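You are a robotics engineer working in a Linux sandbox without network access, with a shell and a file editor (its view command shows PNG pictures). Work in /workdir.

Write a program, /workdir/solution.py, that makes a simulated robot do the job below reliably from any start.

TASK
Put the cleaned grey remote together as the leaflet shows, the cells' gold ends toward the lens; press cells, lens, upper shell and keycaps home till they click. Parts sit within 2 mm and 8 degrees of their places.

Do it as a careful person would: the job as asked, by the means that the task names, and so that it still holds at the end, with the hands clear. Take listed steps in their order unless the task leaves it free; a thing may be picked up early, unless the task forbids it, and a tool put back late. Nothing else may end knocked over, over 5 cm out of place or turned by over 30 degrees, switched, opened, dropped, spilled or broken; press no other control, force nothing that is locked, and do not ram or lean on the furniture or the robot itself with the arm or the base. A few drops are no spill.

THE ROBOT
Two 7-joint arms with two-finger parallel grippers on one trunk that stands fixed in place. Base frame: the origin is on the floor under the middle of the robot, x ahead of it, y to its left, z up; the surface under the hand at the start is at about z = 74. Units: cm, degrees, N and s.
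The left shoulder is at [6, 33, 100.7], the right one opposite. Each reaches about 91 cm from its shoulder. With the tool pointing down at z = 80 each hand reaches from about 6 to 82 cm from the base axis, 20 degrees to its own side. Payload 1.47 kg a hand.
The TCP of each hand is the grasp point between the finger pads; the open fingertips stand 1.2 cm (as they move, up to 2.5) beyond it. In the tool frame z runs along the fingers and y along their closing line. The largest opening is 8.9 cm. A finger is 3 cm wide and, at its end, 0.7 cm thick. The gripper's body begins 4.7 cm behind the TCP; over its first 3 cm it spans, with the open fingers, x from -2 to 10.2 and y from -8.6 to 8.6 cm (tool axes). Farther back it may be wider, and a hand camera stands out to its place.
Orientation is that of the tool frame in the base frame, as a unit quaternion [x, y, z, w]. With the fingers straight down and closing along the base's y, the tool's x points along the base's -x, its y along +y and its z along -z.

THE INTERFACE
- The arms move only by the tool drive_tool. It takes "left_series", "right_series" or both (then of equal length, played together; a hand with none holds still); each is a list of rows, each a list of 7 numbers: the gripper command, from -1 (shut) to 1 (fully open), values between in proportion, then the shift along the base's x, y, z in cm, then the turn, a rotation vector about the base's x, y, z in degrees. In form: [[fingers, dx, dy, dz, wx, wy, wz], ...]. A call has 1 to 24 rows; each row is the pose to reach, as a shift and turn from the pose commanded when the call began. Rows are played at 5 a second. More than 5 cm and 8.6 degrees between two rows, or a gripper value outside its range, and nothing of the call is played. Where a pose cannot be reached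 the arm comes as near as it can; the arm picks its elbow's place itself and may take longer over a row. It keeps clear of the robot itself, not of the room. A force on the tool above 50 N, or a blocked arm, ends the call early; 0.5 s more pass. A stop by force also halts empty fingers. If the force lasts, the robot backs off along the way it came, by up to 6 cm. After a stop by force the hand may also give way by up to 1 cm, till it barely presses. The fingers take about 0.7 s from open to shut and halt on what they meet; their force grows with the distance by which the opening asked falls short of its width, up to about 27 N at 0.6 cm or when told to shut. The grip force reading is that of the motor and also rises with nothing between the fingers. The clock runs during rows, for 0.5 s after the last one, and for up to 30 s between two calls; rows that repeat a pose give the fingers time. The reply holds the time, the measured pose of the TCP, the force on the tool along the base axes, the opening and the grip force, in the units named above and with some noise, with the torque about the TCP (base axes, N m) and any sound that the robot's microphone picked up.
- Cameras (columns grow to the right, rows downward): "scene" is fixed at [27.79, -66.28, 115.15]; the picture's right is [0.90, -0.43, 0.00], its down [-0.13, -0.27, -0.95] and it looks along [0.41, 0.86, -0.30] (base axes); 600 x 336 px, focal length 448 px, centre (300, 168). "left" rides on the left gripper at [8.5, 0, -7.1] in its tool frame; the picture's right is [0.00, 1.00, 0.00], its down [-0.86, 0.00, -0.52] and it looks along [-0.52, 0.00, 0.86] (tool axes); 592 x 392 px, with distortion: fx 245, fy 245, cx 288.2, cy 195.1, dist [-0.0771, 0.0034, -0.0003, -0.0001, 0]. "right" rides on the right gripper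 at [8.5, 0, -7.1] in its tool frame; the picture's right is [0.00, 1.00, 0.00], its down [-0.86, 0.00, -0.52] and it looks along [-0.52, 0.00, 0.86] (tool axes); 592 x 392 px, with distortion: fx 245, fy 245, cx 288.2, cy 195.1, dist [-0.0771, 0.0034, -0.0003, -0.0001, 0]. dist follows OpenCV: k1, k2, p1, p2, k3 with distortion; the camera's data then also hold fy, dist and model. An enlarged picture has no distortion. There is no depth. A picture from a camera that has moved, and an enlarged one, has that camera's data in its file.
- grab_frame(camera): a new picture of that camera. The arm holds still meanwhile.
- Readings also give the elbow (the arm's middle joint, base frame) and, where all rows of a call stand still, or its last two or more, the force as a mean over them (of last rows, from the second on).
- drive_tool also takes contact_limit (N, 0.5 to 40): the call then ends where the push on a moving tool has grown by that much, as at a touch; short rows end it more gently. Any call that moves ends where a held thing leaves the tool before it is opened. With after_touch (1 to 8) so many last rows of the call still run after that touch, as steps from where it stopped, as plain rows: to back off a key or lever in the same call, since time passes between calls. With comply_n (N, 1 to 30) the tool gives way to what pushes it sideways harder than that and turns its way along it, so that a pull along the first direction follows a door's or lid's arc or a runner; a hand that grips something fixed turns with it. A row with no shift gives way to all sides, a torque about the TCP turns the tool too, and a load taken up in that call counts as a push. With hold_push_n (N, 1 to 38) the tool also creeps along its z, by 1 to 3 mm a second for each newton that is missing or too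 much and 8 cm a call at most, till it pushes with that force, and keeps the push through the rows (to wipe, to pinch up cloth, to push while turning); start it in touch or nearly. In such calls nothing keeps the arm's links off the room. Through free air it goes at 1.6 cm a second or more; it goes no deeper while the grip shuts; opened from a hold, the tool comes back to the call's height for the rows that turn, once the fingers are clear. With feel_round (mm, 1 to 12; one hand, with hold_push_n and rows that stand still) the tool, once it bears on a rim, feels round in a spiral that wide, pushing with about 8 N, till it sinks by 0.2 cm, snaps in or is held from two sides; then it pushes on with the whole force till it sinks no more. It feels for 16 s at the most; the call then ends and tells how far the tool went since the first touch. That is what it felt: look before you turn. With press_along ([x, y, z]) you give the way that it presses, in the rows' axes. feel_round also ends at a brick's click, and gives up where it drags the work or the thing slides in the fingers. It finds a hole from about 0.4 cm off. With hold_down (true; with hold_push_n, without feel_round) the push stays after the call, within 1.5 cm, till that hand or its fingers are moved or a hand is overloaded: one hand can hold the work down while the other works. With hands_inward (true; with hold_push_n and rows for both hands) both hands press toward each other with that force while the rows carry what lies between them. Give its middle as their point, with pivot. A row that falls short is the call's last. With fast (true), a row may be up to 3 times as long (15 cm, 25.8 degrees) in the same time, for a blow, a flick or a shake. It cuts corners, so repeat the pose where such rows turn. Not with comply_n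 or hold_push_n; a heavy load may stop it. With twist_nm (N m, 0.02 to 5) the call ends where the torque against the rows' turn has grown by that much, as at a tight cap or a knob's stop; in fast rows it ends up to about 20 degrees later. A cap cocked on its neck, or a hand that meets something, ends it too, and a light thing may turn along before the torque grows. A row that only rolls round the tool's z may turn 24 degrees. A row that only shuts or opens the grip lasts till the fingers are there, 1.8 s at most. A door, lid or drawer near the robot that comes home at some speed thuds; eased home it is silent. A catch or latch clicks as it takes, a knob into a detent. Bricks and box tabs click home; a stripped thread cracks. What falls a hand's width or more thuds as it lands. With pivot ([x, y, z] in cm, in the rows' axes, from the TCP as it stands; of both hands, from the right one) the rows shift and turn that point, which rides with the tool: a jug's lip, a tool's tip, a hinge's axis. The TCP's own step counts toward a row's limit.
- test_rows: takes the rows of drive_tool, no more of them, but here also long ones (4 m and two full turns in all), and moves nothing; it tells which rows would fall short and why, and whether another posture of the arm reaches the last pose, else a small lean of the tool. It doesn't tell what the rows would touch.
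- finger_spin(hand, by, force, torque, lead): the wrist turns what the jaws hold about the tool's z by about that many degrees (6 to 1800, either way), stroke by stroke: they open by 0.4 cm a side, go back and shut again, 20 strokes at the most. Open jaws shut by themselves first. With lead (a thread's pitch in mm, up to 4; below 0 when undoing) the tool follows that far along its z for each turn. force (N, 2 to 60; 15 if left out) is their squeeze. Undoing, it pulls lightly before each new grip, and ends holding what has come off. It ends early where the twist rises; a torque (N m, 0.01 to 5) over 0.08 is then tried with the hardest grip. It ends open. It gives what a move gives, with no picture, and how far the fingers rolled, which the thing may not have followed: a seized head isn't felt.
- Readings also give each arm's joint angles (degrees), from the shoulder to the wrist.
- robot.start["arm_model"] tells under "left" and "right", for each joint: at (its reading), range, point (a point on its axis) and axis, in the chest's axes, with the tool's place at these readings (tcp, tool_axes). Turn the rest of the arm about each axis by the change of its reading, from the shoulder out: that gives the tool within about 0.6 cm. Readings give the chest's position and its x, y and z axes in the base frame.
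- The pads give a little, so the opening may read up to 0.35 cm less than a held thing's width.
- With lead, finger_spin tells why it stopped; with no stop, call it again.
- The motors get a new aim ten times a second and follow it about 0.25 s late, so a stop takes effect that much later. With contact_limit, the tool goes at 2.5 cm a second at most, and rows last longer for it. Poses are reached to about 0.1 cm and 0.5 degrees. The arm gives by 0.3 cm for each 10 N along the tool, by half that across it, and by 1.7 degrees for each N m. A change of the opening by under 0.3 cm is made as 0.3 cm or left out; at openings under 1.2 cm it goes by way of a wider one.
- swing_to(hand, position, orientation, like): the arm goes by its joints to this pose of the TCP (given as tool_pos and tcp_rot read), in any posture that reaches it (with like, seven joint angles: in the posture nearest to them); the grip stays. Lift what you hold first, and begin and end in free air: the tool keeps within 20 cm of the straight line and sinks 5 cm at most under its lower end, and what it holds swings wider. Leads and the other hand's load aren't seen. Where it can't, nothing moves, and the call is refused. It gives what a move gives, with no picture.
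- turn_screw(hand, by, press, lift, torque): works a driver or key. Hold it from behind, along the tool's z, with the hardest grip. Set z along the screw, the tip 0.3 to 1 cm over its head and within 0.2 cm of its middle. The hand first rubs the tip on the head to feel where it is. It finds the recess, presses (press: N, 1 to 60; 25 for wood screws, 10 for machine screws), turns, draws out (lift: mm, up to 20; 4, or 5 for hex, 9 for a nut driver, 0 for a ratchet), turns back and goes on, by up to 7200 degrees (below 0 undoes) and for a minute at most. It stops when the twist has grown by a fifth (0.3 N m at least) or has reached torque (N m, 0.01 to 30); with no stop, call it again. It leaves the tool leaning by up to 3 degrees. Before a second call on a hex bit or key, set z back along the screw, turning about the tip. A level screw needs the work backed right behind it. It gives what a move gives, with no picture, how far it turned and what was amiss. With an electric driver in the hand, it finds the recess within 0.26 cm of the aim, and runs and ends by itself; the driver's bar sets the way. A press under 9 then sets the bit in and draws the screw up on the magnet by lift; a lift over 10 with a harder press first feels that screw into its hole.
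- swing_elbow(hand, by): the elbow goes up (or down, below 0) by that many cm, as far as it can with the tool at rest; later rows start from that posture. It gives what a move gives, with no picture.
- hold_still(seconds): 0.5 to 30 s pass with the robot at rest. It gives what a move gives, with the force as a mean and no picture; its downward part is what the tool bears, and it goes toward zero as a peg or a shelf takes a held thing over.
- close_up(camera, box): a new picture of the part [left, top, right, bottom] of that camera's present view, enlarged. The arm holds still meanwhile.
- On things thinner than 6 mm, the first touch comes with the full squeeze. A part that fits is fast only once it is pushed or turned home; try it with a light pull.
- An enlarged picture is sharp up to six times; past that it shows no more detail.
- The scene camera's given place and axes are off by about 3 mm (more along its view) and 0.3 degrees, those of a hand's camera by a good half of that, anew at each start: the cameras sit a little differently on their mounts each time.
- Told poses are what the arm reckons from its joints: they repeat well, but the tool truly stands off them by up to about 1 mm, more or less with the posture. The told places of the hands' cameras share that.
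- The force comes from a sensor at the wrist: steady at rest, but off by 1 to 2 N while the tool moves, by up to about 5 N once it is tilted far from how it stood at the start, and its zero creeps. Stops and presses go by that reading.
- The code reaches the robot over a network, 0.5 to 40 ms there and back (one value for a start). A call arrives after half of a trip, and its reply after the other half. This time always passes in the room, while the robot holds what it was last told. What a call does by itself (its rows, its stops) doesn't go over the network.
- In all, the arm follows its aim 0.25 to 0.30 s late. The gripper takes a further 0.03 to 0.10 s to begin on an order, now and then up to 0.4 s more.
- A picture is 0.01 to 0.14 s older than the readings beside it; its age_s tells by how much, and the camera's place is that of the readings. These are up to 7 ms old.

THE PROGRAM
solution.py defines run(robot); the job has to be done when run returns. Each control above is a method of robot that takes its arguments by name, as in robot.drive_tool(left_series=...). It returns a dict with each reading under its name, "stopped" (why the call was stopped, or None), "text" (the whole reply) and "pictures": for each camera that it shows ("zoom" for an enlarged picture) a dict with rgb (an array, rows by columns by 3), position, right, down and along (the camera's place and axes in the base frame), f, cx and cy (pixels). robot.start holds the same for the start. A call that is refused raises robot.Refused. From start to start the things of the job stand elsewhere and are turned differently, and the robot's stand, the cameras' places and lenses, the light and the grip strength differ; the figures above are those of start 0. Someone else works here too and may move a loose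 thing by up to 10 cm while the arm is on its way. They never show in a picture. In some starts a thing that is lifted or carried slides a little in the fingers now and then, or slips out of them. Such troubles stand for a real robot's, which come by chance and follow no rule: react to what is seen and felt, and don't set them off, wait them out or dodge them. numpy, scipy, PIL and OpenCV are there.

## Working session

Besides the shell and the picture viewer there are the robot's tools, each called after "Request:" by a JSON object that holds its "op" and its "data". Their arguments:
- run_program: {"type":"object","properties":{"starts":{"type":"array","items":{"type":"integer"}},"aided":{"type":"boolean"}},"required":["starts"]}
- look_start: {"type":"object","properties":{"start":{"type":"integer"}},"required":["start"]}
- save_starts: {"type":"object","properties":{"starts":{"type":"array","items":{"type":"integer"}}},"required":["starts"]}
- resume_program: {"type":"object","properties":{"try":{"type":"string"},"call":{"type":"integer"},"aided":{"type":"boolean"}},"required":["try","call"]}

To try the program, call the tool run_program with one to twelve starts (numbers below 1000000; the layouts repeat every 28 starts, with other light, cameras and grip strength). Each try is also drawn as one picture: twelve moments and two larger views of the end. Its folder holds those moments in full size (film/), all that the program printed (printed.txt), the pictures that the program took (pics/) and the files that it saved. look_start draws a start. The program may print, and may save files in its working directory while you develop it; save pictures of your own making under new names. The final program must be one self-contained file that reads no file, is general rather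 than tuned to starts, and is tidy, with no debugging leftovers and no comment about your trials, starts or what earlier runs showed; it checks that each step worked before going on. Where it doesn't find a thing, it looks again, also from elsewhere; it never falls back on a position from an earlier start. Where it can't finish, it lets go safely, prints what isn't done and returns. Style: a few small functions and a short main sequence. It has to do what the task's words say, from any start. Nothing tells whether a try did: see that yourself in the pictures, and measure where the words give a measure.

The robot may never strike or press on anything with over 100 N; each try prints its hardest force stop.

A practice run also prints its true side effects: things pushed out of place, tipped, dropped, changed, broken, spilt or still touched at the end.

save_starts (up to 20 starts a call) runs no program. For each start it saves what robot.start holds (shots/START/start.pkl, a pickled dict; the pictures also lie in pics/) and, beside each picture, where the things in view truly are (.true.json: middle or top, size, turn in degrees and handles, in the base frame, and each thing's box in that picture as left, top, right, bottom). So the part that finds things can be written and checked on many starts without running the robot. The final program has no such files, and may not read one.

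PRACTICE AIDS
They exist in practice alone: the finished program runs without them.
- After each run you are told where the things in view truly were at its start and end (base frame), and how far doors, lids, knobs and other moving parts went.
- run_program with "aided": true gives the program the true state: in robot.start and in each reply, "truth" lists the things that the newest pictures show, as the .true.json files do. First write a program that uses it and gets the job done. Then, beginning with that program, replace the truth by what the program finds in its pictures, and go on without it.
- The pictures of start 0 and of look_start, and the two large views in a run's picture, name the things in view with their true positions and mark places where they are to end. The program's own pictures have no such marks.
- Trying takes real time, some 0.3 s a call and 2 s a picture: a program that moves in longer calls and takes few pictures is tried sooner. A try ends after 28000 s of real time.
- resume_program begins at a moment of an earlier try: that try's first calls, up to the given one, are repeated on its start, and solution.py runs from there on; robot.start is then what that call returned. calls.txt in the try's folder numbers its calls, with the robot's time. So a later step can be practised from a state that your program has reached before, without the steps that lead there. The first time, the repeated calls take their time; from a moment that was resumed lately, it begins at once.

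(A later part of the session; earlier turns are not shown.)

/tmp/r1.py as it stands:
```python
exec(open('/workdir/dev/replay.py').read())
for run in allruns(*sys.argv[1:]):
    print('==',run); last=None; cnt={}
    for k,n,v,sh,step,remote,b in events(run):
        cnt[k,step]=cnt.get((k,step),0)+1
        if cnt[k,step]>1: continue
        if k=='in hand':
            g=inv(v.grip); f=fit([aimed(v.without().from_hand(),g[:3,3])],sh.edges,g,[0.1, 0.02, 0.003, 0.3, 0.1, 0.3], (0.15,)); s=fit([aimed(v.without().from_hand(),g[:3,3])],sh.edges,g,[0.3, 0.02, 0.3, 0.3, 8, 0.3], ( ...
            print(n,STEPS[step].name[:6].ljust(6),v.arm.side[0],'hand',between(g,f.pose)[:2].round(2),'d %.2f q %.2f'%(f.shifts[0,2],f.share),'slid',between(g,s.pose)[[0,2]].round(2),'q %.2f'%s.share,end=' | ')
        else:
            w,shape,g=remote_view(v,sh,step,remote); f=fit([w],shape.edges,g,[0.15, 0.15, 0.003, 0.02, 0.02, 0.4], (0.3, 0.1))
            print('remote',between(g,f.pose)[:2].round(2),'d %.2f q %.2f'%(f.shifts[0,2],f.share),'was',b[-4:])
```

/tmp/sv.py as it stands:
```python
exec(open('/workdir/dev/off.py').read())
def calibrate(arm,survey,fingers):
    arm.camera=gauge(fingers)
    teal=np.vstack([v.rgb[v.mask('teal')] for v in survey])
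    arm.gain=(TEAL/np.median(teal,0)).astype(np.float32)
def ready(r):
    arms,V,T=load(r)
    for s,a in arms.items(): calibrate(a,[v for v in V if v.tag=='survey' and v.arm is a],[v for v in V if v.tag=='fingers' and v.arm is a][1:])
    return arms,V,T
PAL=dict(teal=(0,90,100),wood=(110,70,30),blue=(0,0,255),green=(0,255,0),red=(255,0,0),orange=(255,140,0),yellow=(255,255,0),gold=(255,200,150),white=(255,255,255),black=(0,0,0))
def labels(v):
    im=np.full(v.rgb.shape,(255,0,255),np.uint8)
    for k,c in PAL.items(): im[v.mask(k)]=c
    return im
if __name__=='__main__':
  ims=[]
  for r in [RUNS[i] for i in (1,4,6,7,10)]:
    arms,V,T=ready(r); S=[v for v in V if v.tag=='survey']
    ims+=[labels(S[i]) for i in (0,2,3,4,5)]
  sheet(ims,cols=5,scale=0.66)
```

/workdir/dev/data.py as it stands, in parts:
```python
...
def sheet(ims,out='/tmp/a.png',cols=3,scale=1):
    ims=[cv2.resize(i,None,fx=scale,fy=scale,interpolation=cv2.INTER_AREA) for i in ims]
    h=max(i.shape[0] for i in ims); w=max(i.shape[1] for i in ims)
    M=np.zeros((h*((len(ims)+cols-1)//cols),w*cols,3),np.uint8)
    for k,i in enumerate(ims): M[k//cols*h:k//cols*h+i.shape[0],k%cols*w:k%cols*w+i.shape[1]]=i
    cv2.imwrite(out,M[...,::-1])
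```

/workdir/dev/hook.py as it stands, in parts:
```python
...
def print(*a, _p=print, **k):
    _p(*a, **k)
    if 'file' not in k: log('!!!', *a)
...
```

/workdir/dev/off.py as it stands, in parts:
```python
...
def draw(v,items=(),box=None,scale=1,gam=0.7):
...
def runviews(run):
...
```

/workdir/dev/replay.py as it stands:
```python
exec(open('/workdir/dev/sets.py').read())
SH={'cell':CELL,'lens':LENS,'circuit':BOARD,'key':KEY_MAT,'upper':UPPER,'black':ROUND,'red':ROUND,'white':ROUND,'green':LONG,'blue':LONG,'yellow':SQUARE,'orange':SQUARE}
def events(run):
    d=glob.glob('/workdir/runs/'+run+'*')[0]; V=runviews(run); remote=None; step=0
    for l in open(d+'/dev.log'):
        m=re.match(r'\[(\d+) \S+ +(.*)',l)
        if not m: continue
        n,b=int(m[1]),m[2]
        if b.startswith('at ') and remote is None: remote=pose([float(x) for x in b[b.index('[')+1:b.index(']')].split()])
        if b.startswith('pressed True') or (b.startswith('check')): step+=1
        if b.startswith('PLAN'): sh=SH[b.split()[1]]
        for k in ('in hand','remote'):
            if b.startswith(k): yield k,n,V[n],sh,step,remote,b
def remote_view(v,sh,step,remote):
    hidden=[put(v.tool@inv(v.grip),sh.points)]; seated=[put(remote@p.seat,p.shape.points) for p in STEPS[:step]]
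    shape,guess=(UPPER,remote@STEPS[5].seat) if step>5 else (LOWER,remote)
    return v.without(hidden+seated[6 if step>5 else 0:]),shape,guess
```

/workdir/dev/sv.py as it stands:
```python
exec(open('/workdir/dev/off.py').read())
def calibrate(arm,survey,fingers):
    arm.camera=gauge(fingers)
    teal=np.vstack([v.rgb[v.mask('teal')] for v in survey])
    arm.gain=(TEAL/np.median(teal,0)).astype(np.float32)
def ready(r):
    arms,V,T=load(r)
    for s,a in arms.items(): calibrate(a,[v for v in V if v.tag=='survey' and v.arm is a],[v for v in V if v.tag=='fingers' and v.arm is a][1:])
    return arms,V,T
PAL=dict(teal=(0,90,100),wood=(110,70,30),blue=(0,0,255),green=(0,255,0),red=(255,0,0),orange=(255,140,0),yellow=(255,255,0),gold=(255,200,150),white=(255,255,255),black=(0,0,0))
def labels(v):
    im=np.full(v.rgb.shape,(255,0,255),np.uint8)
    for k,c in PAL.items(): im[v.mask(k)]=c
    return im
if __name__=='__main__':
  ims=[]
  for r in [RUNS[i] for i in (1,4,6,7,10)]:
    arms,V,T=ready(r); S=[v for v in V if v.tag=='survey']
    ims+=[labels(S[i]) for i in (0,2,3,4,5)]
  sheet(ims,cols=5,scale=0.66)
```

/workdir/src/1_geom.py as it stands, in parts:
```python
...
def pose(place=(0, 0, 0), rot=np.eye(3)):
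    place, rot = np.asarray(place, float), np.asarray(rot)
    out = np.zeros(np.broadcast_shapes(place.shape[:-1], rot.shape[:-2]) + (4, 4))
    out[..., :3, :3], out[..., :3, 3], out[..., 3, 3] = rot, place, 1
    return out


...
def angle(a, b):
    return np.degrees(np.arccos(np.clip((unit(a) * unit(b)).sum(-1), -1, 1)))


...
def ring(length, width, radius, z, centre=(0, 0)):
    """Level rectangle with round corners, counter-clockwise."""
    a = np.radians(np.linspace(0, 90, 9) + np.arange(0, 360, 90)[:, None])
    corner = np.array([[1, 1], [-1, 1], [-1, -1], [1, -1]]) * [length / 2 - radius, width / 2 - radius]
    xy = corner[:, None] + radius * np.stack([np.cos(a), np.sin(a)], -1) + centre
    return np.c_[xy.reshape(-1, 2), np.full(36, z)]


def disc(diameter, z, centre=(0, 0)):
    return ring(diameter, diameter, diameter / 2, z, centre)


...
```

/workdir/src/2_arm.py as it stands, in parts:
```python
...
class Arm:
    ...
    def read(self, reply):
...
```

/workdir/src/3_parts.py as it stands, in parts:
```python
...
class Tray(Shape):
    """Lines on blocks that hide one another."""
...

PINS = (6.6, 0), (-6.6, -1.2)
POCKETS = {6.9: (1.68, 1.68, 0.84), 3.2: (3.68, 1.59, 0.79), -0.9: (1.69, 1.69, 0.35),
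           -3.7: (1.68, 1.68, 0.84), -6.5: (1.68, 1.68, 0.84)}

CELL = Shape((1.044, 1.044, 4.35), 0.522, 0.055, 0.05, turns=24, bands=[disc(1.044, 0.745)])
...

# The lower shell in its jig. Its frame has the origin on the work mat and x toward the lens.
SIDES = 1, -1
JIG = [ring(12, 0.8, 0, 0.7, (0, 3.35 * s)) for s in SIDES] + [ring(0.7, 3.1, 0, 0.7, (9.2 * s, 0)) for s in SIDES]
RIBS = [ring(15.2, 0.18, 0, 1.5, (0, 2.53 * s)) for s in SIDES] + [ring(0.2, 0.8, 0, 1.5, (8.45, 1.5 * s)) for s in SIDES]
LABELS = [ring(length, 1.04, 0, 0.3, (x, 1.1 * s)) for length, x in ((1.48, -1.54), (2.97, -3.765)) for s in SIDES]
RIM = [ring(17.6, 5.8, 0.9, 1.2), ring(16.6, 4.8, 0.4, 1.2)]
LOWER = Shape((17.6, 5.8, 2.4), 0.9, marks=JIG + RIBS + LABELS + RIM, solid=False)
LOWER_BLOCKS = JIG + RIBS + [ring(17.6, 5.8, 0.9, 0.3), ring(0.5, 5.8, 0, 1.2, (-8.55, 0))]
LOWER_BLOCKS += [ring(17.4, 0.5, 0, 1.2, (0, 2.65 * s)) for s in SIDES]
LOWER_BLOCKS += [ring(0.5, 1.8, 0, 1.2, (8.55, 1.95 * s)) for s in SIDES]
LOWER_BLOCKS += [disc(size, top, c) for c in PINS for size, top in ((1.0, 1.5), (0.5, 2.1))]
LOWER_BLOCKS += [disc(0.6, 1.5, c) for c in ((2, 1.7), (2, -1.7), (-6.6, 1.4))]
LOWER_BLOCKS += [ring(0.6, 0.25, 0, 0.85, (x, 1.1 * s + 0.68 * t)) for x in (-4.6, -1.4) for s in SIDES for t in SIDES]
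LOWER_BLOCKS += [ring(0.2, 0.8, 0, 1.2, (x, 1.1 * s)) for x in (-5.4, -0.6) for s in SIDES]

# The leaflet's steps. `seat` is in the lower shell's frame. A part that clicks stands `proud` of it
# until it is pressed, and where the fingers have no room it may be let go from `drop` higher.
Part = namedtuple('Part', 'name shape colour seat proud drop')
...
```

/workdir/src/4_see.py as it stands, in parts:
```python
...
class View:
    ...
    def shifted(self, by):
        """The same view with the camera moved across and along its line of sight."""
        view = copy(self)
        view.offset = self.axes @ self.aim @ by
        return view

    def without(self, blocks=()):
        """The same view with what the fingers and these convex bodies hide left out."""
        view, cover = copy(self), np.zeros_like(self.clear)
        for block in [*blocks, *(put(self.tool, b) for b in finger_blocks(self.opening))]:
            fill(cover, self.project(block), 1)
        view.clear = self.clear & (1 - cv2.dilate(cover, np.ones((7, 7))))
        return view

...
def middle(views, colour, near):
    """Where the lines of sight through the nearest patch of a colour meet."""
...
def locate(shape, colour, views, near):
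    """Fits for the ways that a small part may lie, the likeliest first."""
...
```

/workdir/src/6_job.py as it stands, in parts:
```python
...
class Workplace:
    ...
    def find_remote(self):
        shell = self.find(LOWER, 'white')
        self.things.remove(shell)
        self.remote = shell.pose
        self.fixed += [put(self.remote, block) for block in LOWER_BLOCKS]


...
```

View /workdir/start0/pics/000_scene.png

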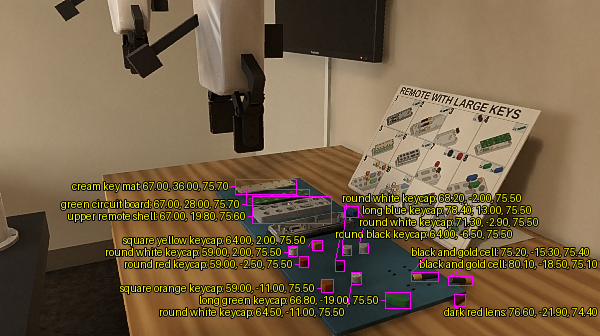

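```bash
cd /workdir && python3 - <<'E'
s=open('src/3_parts.py').read()
a=s.index("# The lower shell in its jig."); b=s.index("# The leaflet's steps.")
new='''# The lower shell in its jig. Its frame has the origin on the work mat and x toward the lens.
SIDES = 1, -1
JIG = mirrored((11.9, 0.83, 0.78, 0, 3.35), (0.73, 3.2, 0.35, 9.2, 0), (0.73, 3.2, 0.72, -9.2, 0))
FLOOR = [ring(17.6, 5.8, 0.9, 0.3)]
WALLS = mirrored((17.4, 0.5, 1.2, 0, 2.65), (0.5, 1.8, 1.2, 8.55, 1.95), (0.5, 5.6, 1.2, -8.55, 0))
RIBS = mirrored((15.1, 0.165, 1.5, 0, 2.53), (0.22, 0.75, 1.5, 8.47, 1.5), (0.2, 3.83, 1.5, -8.47, 0))
CLIPS = mirrored(*((0.59, 0.23, 0.81, x, y) for x in (-1.42, -4.62) for y in (0.405, 1.795)),
                 *((0.175, 0.785, 1.17, x, 1.1) for x in (-0.65, -5.365)))
POSTS = [disc(0.49, 1.51, c) for c in ((2, 1.7), (2, -1.7), (-6.6, 1.4))] + [disc(0.9, 1.5, c) for c in PINS]
LABELS = mirrored(*((length, width, 0.3, x, 1.1) for length, width, x in (
    (1.46, 1.04, -1.55), (2.91, 1.04, -3.735), (0.635, 0.15, -1.54), (0.15, 0.635, -1.54), (0.15, 0.645, -4.655))))
RIM = np.vstack([ring(17.6, 5.8, 0.9, 1.2), [(8.8, -1.035, 1.2), (8.3, -1.035, 1.2)],
                 ring(16.6, 4.8, 0.45, 1.2)[::-1], [(8.3, 1.035, 1.2), (8.8, 1.035, 1.2)]])
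LOWER = Tray((17.6, 5.8, 2.4), JIG + FLOOR + WALLS + RIBS + CLIPS + POSTS + [disc(0.5, 2.1, c) for c in PINS],
             JIG + RIBS + CLIPS + POSTS + LABELS + [RIM] + [block * [1, 1, 0] for block in JIG + FLOOR])

'''
s=s[:a]+new+s[b:]
s=s.replace('''

PINS = (6.6''','''

def mirrored(*rows):
    """Level rectangles, given by length, width, height and middle, and their mirror images."""
    return [ring(length, width, 0, z, (x, side)) for length, width, z, x, y in rows for side in {y, -y}]


PINS = (6.6''')
open('src/3_parts.py','w').write(s)
s=open('src/6_job.py').read().replace('in LOWER_BLOCKS','in LOWER.blocks'); open('src/6_job.py','w').write(s)
E
OMP_NUM_THREADS=1 python3 /tmp/r1.py 018 019 2>&1 | cut -c1-170 | head -90
```

```text
== 018_start5
54 cell   r hand [0.12 0.  ] d -0.08 q 0.64 slid [-0.04  0.17] q 0.87 | remote [0.04 0.04] d 0.01 q 0.78 was 0.58
119 cell   r hand [-0.04  0.02] d 0.02 q 0.88 slid [-0.01 -0.03] q 0.88 | remote [0.04 0.04] d 0.02 q 0.67 was 0.53
433 lens   l hand [ 0.04 -0.  ] d -0.07 q 0.84 slid [-0.01  0.07] q 0.85 | remote [-0.03  0.02] d 0.03 q 0.65 was 0.44
463 circui l hand [0.04 0.01] d -0.11 q 0.80 slid [-0.03  0.06] q 0.85 | remote [0.05 0.09] d 0.04 q 0.76 was 0.54
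488 key ma l hand [0.06 0.02] d -0.08 q 0.81 slid [0.   0.08] q 0.86 | remote [0.03 0.03] d -0.00 q 0.76 was 0.75
510 upper  l hand [-0.06  0.01] d 0.13 q 0.88 slid [ 0.02 -0.09] q 0.89 | remote [0.   0.04] d -0.01 q 0.83 was 0.87
545 black  l hand [0.05 0.01] d 0.03 q 0.77 slid [ 0.07 -0.02] q 0.78 | remote [-0.03  0.01] d 0.03 q 0.78 was 0.78
577 red ke l hand [0.05 0.02] d -0.00 q 0.84 slid [0.05 0.  ] q 0.86 | remote [-0.01  0.07] d 0.03 q 0.86 was 0.85
615 green  r hand [-0.09  0.01] d 0.17 q 0.68 slid [ 0.04 -0.16] q 0.76 | remote [0.01 0.04] d -0.00 q 0.89 was 0.88
654 blue k l hand [-0.02  0.01] d -0.02 q 0.82 slid [-0.03  0.02] q 0.82 | remote [-0.03 -0.01] d 0.10 q 0.89 was 0.88
695 yellow l hand [0.   0.02] d -0.02 q 0.82 slid [-0.02  0.02] q 0.82 | remote [-0.06 -0.04] d 0.04 q 0.91 was 0.91
734 orange l hand [0.02 0.01] d 0.02 q 0.19 slid [0.02 0.26] q 0.78 | remote [-0.01  0.09] d 0.02 q 0.89 was 0.88
769 white  l hand [0.03 0.  ] d 0.05 q 0.79 slid [ 0.06 -0.04] q 0.80 | remote [-0.03  0.05] d 0.01 q 0.93 was 0.91
804 white  l hand [0.03 0.02] d 0.04 q 0.78 slid [ 0.04 -0.02] q 0.79 | remote [-0.05  0.02] d 0.07 q 0.72 was 0.72
841 white  l hand [0.02 0.03] d 0.02 q 0.81 slid [ 0.03 -0.01] q 0.83 | remote [-0.03  0.01] d 0.03 q 0.92 was 0.91
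884 white  l hand [0.02 0.02] d 0.05 q 0.78 slid [ 0.05 -0.03] q 0.78 | remote [-0.03  0.04] d 0.05 q 0.78 was 0.77
== 019_start106
54 cell   r hand [0.09 0.04] d -0.04 q 0.83 slid [0.06 0.03] q 0.83 | remote [0.03 0.06] d 0.00 q 0.80 was 0.55
88 cell   r hand [0.01 0.03] d 0.04 q 0.77 slid [ 0.04 -0.03] q 0.78 | remote [ 0.12 -0.14] d 0.01 q 0.70 was 0.57
== 019_start110
54 cell   r hand [ 0.07 -0.01] d -0.05 q 0.88 slid [0.04 0.03] q 0.88 | remote [ 0.04 -0.04] d 0.06 q 0.77 was 0.54
89 cell   r hand [0.03 0.03] d -0.04 q 0.82 slid [ 0.04 -0.01] q 0.87 | remote [-0.08  0.05] d -0.01 q 0.64 was 0.55
188 lens   r hand [ 0.08 -0.  ] d -0.10 q 0.85 slid [-0.    0.09] q 0.88 | remote [-0.02  0.07] d 0.00 q 0.60 was 0.43
225 circui l hand [ 0.02 -0.01] d 0.01 q 0.84 slid [ 0.03 -0.01] q 0.84 | remote [-0.09  0.03] d 0.09 q 0.71 was 0.62
253 key ma l hand [0.06 0.01] d 0.07 q 0.80 slid [ 0.1  -0.04] q 0.81 | remote [-0.07  0.05] d 0.07 q 0.74 was 0.66
== 019_start84
54 cell   r hand [-0.11  0.01] d -0.04 q 0.63 slid [ 0.05 -0.13] q 0.81 | remote [-0.02 -0.09] d 0.10 q 0.71 was 0.51
93 cell   r hand [-0.04  0.01] d 0.07 q 0.67 slid [-0.02 -0.02] q 0.73 | remote [-0.04 -0.1 ] d 0.05 q 0.74 was 0.52
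196 lens   l hand [-0.02  0.01] d -0.00 q 0.88 slid [-0.03  0.  ] q 0.88 | remote [ 0.   -0.09] d 0.07 q 0.54 was 0.32
230 circui l hand [0.07 0.01] d 0.03 q 0.81 slid [0.1 0. ] q 0.88 | remote [0.11 0.28] d 0.03 q 0.68 was 0.41
252 key ma l hand [-0.11 -0.02] d 0.10 q 0.48 slid [-0.08 -0.14] q 0.61 | remote [0.03 0.15] d 0.03 q 0.80 was 0.48
== 019_start87
92 cell   r hand [-0.05  0.  ] d 0.07 q 0.82 slid [ 0.03 -0.07] q 0.83 | remote [0.07 0.08] d 0.16 q 0.71 was 0.47
128 cell   r hand [ 0.07 -0.01] d 0.12 q 0.82 slid [ 0.14 -0.08] q 0.83 | remote [-0.03  0.15] d 0.01 q 0.63 was 0.44
268 lens   l hand [0.03 0.01] d -0.09 q 0.83 slid [-0.04  0.08] q 0.85 | remote [0.07 0.  ] d 0.08 q 0.55 was 0.26
== 019_start95
54 cell   r hand [0.06 0.  ] d 0.05 q 0.84 slid [ 0.07 -0.02] q 0.84 | remote [ 0.12 -0.02] d 0.09 q 0.75 was 0.57
95 cell   r hand [-0.01 -0.03] d -0.02 q 0.81 slid [ 0.01 -0.03] q 0.83 | remote [ 0.11 -0.11] d 0.01 q 0.67 was 0.31
== 019_start97
54 cell   r hand [0.03 0.01] d -0.08 q 0.85 slid [-0.03  0.06] q 0.86 | remote [ 0.08 -0.18] d -0.02 q 0.74 was 0.63
88 cell   r hand [0.15 0.01] d -0.04 q 0.85 slid [0.09 0.06] q 0.88 | remote [-0.01 -0.03] d 0.03 q 0.73 was 0.62
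206 lens   r hand [ 0.17 -0.02] d -0.07 q 0.84 slid [0.1  0.08] q 0.85 | remote [-0.04  0.03] d -0.02 q 0.70 was 0.39
243 circui l hand [-0.05 -0.01] d -0.00 q 0.85 slid [-0.05  0.  ] q 0.85 | remote [0.03 0.05] d 0.13 q 0.65 was 0.59
267 key ma l hand [ 0.02 -0.01] d 0.06 q 0.88 slid [ 0.06 -0.05] q 0.88 | remote [ 0.03 -0.05] d 0.07 q 0.65 was 0.66
```

```bash
cd /workdir && python3 lg.py 019 | awk 'length>0' | cut -c1-150 | uniq | head -120
```

```text
== 019_start106
[54] in hand [0.13 -0.11 0. ] q 0.37 [0.11 -0.13 0.03] pitch 0.2 q 0.50
[120]  n 5 tilt 180 q 0.55 ev 299 273 truth dark red lens [71.1, -35.7, 75.3] err [-0.05 0.02 0.04] tilt 0 180
[120] PLAN lens right cost 25.1 w 1.99 direct False [-1. -0. 2.27] tilts 0 65
[145] PLAN lens right cost 15.9 w 1.99 direct False [-1. -0. 2.5] tilts 8 62
[157] !!! lens: it found no way there; nothing moved
[158] !!! lens: it found no way there; nothing moved
[159] !!! lens: it found no way there; nothing moved
[160] !!! lens: it found no way there; nothing moved
[161] !!! lens: it found no way there; nothing moved
[162] !!! lens: it found no way there; nothing moved
[163] !!! lens: it found no way there; nothing moved
[164] !!! lens: it found no way there; nothing moved
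[186]  n 5 tilt 180 q 0.53 ev 298 279 truth dark red lens [43.0, 14.7, 74.4] err [-0.16 0.01 0.04] tilt 0 180
[186] PLAN lens right cost 23.9 w 1.99 direct False [-1. -0. 2.27] tilts 0 62
[204] !!! the lens could not be fitted; not done: lens, circuit board, key mat, upper shell, black keycap, red keycap, green keycap, blue keycap, yell
[205] !!! final 'NoneType' object has no attribute 'side'
[205] !!! seated 2 calls 205 robot s 295 real s 307
== 019_start110
[119]  n 4 tilt 180 q 0.55 ev 255 226 truth dark red lens [58.1, -24.2, 75.3] err [-0.05 -0.07 0.05] tilt 0 180
[119] PLAN lens right cost 24.8 w 1.99 direct False [-1. -0. 2.27] tilts 0 62
[141] PLAN lens right cost 16.2 w 1.99 direct False [-1. -0. 2.65] tilts 52 15
[174]  n 5 tilt 0 q 0.60 ev 254 244 truth dark red lens [40.2, 15.3, 74.4] err [-0.05 -0.03 0.04] tilt 0 0
[188] in hand [0.03 -0.01 -0. ] q 0.55 [-0.14 0. 0.22] pitch 2.1 q 0.81
[265] !!! upper shell: there is no room to take hold
[270] !!! upper shell: there is no room to take hold
[275] !!! upper shell: there is no room to take hold
[280] !!! upper shell: there is no room to take hold
[285] !!! upper shell: there is no room to take hold
[290] !!! upper shell: there is no room to take hold
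[295] !!! upper shell: there is no room to take hold
[300] !!! upper shell: there is no room to take hold
[305] !!! upper shell: there is no room to take hold
[310] !!! upper shell: there is no room to take hold
[311] !!! the upper shell could not be fitted; not done: upper shell, black keycap, red keycap, green keycap, blue keycap, yellow keycap, orange keyca
[312] !!! final 'NoneType' object has no attribute 'side'
[312] !!! seated 5 calls 312 robot s 405 real s 426
== 019_start84
[54] in hand [-0.06 0.08 -0. ] q 0.24 [-0.35 0.12 0.24] pitch -1.1 q 0.48
[129]  n 5 tilt 180 q 0.54 ev 282 278 truth dark red lens [76.6, -21.9, 74.4] err [-0.01 0.07 0.05] tilt 0 180
[129] PLAN lens right cost 26.3 w 1.99 direct False [-1.2 -0. 2.27] tilts 0 62
[153] PLAN lens right cost 16.1 w 1.99 direct False [-1. -0. 2.65] tilts 52 15
[182]  n 4 tilt 0 q 0.67 ev 246 212 truth dark red lens [46.2, 12.2, 74.4] err [-0. 0.07 0.04] tilt 0 0
[196] in hand [-0.1 -0.02 -0. ] q 0.50 [-0.03 -0.02 -0.06] pitch 1.7 q 0.78
[217] big [15. 4.4 0.2] [67.2 28.19 75.87] q 0.91 ev 470 447 truth green circuit board [67.0, 28.0, 75.7] err [0.21 0.17 0. ] tilt 0 0
[297] !!! key mat: it does not go into its seat
[317] STOP drive_tool stopped in row 1 (left hand): the force on the tool passed its limit at 50 N (the readings are from after the stop); the command
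[318] !!! key mat: the fingers missed it
[353] survey
[391] STOP drive_tool stopped in row 3 (left hand): the held thing left the tool; the commanded pose is now the measured one
[391] !!! key mat: it slipped out of the fingers
[426] survey
[451] survey
[476] survey
[501] survey
[501] !!! key mat: it is nowhere to be seen
[527] survey
[552] survey
[577] survey
[602] survey
[602] !!! key mat: it is nowhere to be seen
[628] survey
[653] survey
[678] survey
[703] survey
[703] !!! key mat: it is nowhere to be seen
[729] survey
[754] survey
[779] survey
[804] survey
[804] !!! key mat: it is nowhere to be seen
[830] survey
[855] survey
[880] survey
[905] survey
[905] !!! key mat: it is nowhere to be seen
[931] survey
[956] survey
[981] survey
[1006] survey
[1006] !!! key mat: it is nowhere to be seen
[1032] survey
[1057] survey
[1082] survey
[1107] survey
[1107] !!! key mat: it is nowhere to be seen
[1108] !!! the key mat could not be fitted; not done: key mat, upper shell, black keycap, red keycap, green keycap, blue keycap, yellow keycap, orange
[1109] !!! final 'NoneType' object has no attribute 'side'
[1109] !!! seated 4 calls 1109 robot s 1140 real s 1057
== 019_start87
[58] !!! cell: the fingers met something on their way down
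[74] STOP swing_to stopped (right hand): the held thing left the tool; the commanded pose is now the measured one
[74] !!! cell: it slipped out of the fingers
[117]  n 2 tilt 90 q 0.63 ev 205 0 truth black and gold cell [63.4, -12.4, 75.4] err [0.06 0.22 0.02] tilt 45 90
[128] in hand [0.08 -0. -0. ] q 0.47 [0.17 0.01 -0.13] pitch 0.0 q 0.60
[152] PLAN lens right cost 24.9 w 1.99 direct False [-1. -0. 2.27] tilts 0 62
[178]  n 4 tilt 90 q 0.62 ev 262 225 truth dark red lens [39.9, 17.7, 74.4] err [-0.08 -0.03 -0. ] tilt 90 90
[178] PLAN lens right cost 14.0 w 1.99 direct False [-1. -0. 2.5] tilts 8 62
[201]  n 2 tilt 179 q 0.61 ev 145 115 truth dark red lens [39.8, 20.7, 74.4] err [0.02 0.13 0.05] tilt 0 180
[201] PLAN lens right cost 23.6 w 1.99 direct False [-1. -0. 2.35] tilts 0 62
[228] PLAN lens right cost 16.4 w 1.99 direct False [-1. -0. 2.65] tilts 52 15
[257]  n 5 tilt 0 q 0.68 ev 294 285 truth dark red lens [40.2, 15.3, 74.4] err [-0.03 -0.01 0.05] tilt 0 0
[268] in hand [0.07 0.02 0. ] q 0.54 [-0.07 -0.02 0.18] pitch 2.2 q 0.72
[269] !!! lens: its seat is not to be made out
[289]  n 5 tilt 90 q 0.61 ev 310 295 truth dark red lens [40.1, 12.0, 74.4] err [0.06 -0.03 0. ] tilt 0 90
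[289] PLAN lens left cost 15.4 w 1.99 direct False [-1.2 0. 2.57] tilts 7 62
[313] PLAN lens left cost 16.0 w 1.99 direct False [-1. -0. 2.65] tilts 53 15
[345]  n 5 tilt 0 q 0.70 ev 348 298 truth dark red lens [40.1, -15.3, 74.4] err [0.1 0.12 0.04] tilt 0 0
[355] in hand [-0.01 -0. -0. ] q 0.43 [-0.11 -0.01 0.13] pitch 3.0 q 0.80
[356] !!! lens: its seat is not to be made out
[374]  n 5 tilt 90 q 0.58 ev 280 271 truth dark red lens [40.1, 11.9, 74.4] err [0.11 -0.04 0. ] tilt 0 90
[374] PLAN lens right cost 16.1 w 1.99 direct False [-1. 0. 2.65] tilts 7 62
[400]  n 2 tilt 178 q 0.70 ev 187 157 truth dark red lens [39.9, 20.7, 74.4] err [-0.02 0.13 0.05] tilt 90 180
[400] PLAN lens right cost 23.8 w 1.99 direct False [-1. -0. 2.2] tilts 0 62
[417] !!! the lens could not be fitted; not done: lens, circuit board, key mat, upper shell, black keycap, red keycap, green keycap, blue keycap, yell
[418] !!! final 'NoneType' object has no attribute 'side'
[418] !!! seated 2 calls 418 robot s 638 real s 626
== 019_start95
[79] cell right shorts 0.34 0.03
[95] in hand [0.03 -0.06 -0. ] q 0.20 [0.11 -0.14 -0.09] pitch 0.8 q 0.39
```

```bash
cd /workdir && sed -n 60,80p runs/019_start87/calls.txt | cut -c1-220; echo; sed -n 45,75p runs/018_start5/calls.txt | cut -c1-160; python3 lg.py 019_start95 019_start97 | cut -c1-150 | uniq | head -30
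```

```text
60 60.7 s swing_to
61 60.7 s close_up
62 62.3 s swing_to
63 62.3 s close_up
64 65.1 s swing_to
65 65.1 s close_up
66 66.5 s drive_tool
67 67.3 s drive_tool
68 68.0 s drive_tool
69 69.0 s drive_tool
70 69.9 s drive_tool
71 73.5 s drive_tool
72 74.6 s drive_tool
73 76.0 s drive_tool
74 76.5 s swing_to
75 77.9 s drive_tool
76 79.1 s swing_to
77 79.1 s close_up
78 80.5 s swing_to
79 80.5 s close_up
80 82.9 s drive_tool

45 42.5 s drive_tool
46 43.9 s swing_to
47 43.9 s close_up
48 45.6 s drive_tool
49 46.4 s drive_tool
50 50.2 s drive_tool
51 51.4 s drive_tool
52 52.8 s drive_tool
53 55.7 s swing_to
54 55.8 s close_up
55 55.9 s close_up
56 57.4 s drive_tool
57 58.1 s drive_tool
58 61.3 s drive_tool
59 62.8 s drive_tool
60 63.8 s swing_to
61 63.9 s close_up
62 63.9 s close_up
63 65.4 s drive_tool
64 66.2 s drive_tool
65 67.0 s drive_tool
66 67.8 s drive_tool
67 68.6 s drive_tool
68 71.7 s drive_tool
69 72.9 s drive_tool
70 74.3 s drive_tool
71 75.9 s drive_tool
72 76.9 s swing_to
73 77.9 s drive_tool
74 78.7 s drive_tool
75 79.5 s drive_tool
== 019_start95
[79] cell right shorts 0.34 0.03
[95] in hand [0.03 -0.06 -0. ] q 0.20 [0.11 -0.14 -0.09] pitch 0.8 q 0.39
[106] !!! cell: its seat is not to be made out
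[128] in hand [0.1 0.02 0. ] q 0.20 [0.22 -0.16 -0.07] pitch 0.9 q 0.37
[129] !!! cell: its seat is not to be made out
[153] in hand [0.06 -0.05 0. ] q 0.16 [0.21 -0.15 -0.12] pitch 0.7 q 0.40
[154] !!! cell: its seat is not to be made out
[181] in hand [0.11 -0.04 0. ] q 0.19 [0.28 -0.14 -0.15] pitch 1.2 q 0.44
[182] !!! cell: its seat is not to be made out
[184] STOP swing_to stopped (right hand): the held thing left the tool; the commanded pose is now the measured one
[184] !!! cell: it slipped out of the fingers
[211] survey
[236] survey
[273] survey
[285]  n 2 tilt 92 q 0.56 ev 135 -141 truth black and gold cell [54.0, 6.1, 75.7] err [-0.18 -2.33 -0.46] tilt 95 92
[285] !!! cell: there is no room to take hold
[315] survey
[340] survey
[377] survey
[414] survey
[414] !!! cell: it is nowhere to be seen
[440] survey
[465] survey
[502] survey
[537] survey
[537] !!! cell: it is nowhere to be seen
[563] survey
[588] survey
[625] survey
```

```bash
cd /workdir && cat dev/sub.py; cat dev/sets.py; cat > /tmp/q1.py <<'E'
exec(open('/workdir/dev/replay.py').read())
V=runviews('019_start95')
print([n for n in V.ns if 270<n<290])
ns=[n for n in V.ns if 280<n<=285]
views=[V[n].without() for n in ns]
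near=middle(views,'gold',np.array([54,4,75.5]))
print(near)
F=locate(CELL,'gold',views,near)
for f in F[:4]: print(f.pose[:3,3],round(angle(f.pose[:3,2],Z)),'%.2f %.0f'%(f.share,f.evidence))
V=runviews('018_start5')
ims=[draw(views[0].shifted(F[0].shifts[0]),[(CELL.edges,F[0].pose)])]
for n in V.ns[-3:]:
    v=V[n]; ims.append(draw(v))
sheet(ims,cols=2)
E
OMP_NUM_THREADS=1 python3 /tmp/q1.py
```

```text
def sub(p,*pairs):
    p='/workdir/'+p; s=open(p).read()
    for a,b in pairs:
        assert s.count(a)==1,(p,a,s.count(a)); s=s.replace(a,b)
    open(p,'w').write(s)
exec(open('/workdir/dev/sv.py').read().split("if __name__")[0])
import re
def examined(run,pat):
    """(tag, truth, views) of each examine_small in a run whose truth name has pat"""
    d=glob.glob('/workdir/runs/'+run+'*')[0]; V=runviews(run); ns=[]; 
    for l in open(d+'/dev.log'):
        m=re.match(r'\[(\d+) .*small .* n (\d)',l)
        if m: last=(int(m[1]),int(m[2]))
        m=re.match(r'\[(\d+) \S+\s+truth (.*?) (\[.*?\]) err.* tilt (\S+) ',l)
        if m and pat in m[2] and 'last' in dir() and last[0]==int(m[1]):
            k=V.ns.index(last[0]); vs=[V[n].without() for n in V.ns[k-last[1]+1:k+1]]
            yield f'{run[9:]}:{last[0]}',dict(name=m[2],centre=np.array(eval(m[3])),tilt=float(m[4])),vs
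def probed(pat):
  for r in RUNS:
    arms,V,T=ready(r); C=[v for v in V if v.tag not in('survey','fingers')]
    for a,b in zip(C[::2],C[1::2]):
        if pat not in a.tag or a.tag.split()[-1] in('lower','shell','board','mat'): continue
        t=[t for t in T if t['name']==a.tag and np.allclose(t['centre'],a.point)][0]
        yield 'p'+r.split('start')[-1],dict(name=t['name'],centre=np.array(t['centre']),tilt=t['tilt']),[v.without() for v in (a,b)]
def kind(n):
    if 'cell' in n: return CELL,'gold'
    if 'lens' in n: return LENS,'red'
    w=n.split(); return {'round':ROUND,'square':SQUARE,'long':LONG}[w[0]],w[1]
def tilt(f): return angle(f[:3,2],Z)
def allruns(*pre): return [r.split('/')[-1] for p in pre for r in sorted(glob.glob('/workdir/runs/'+p+'*'))]
[271, 273, 275, 277, 281, 283, 285, 288]
[55.354  3.803 75.131]
[53.659  3.785 75.422] 90 0.49 149
[53.66   3.785 75.422] 90 0.49 149
[53.679  3.783 75.422] 90 0.49 149
[53.793  3.79  75.099] 92 0.50 148
```

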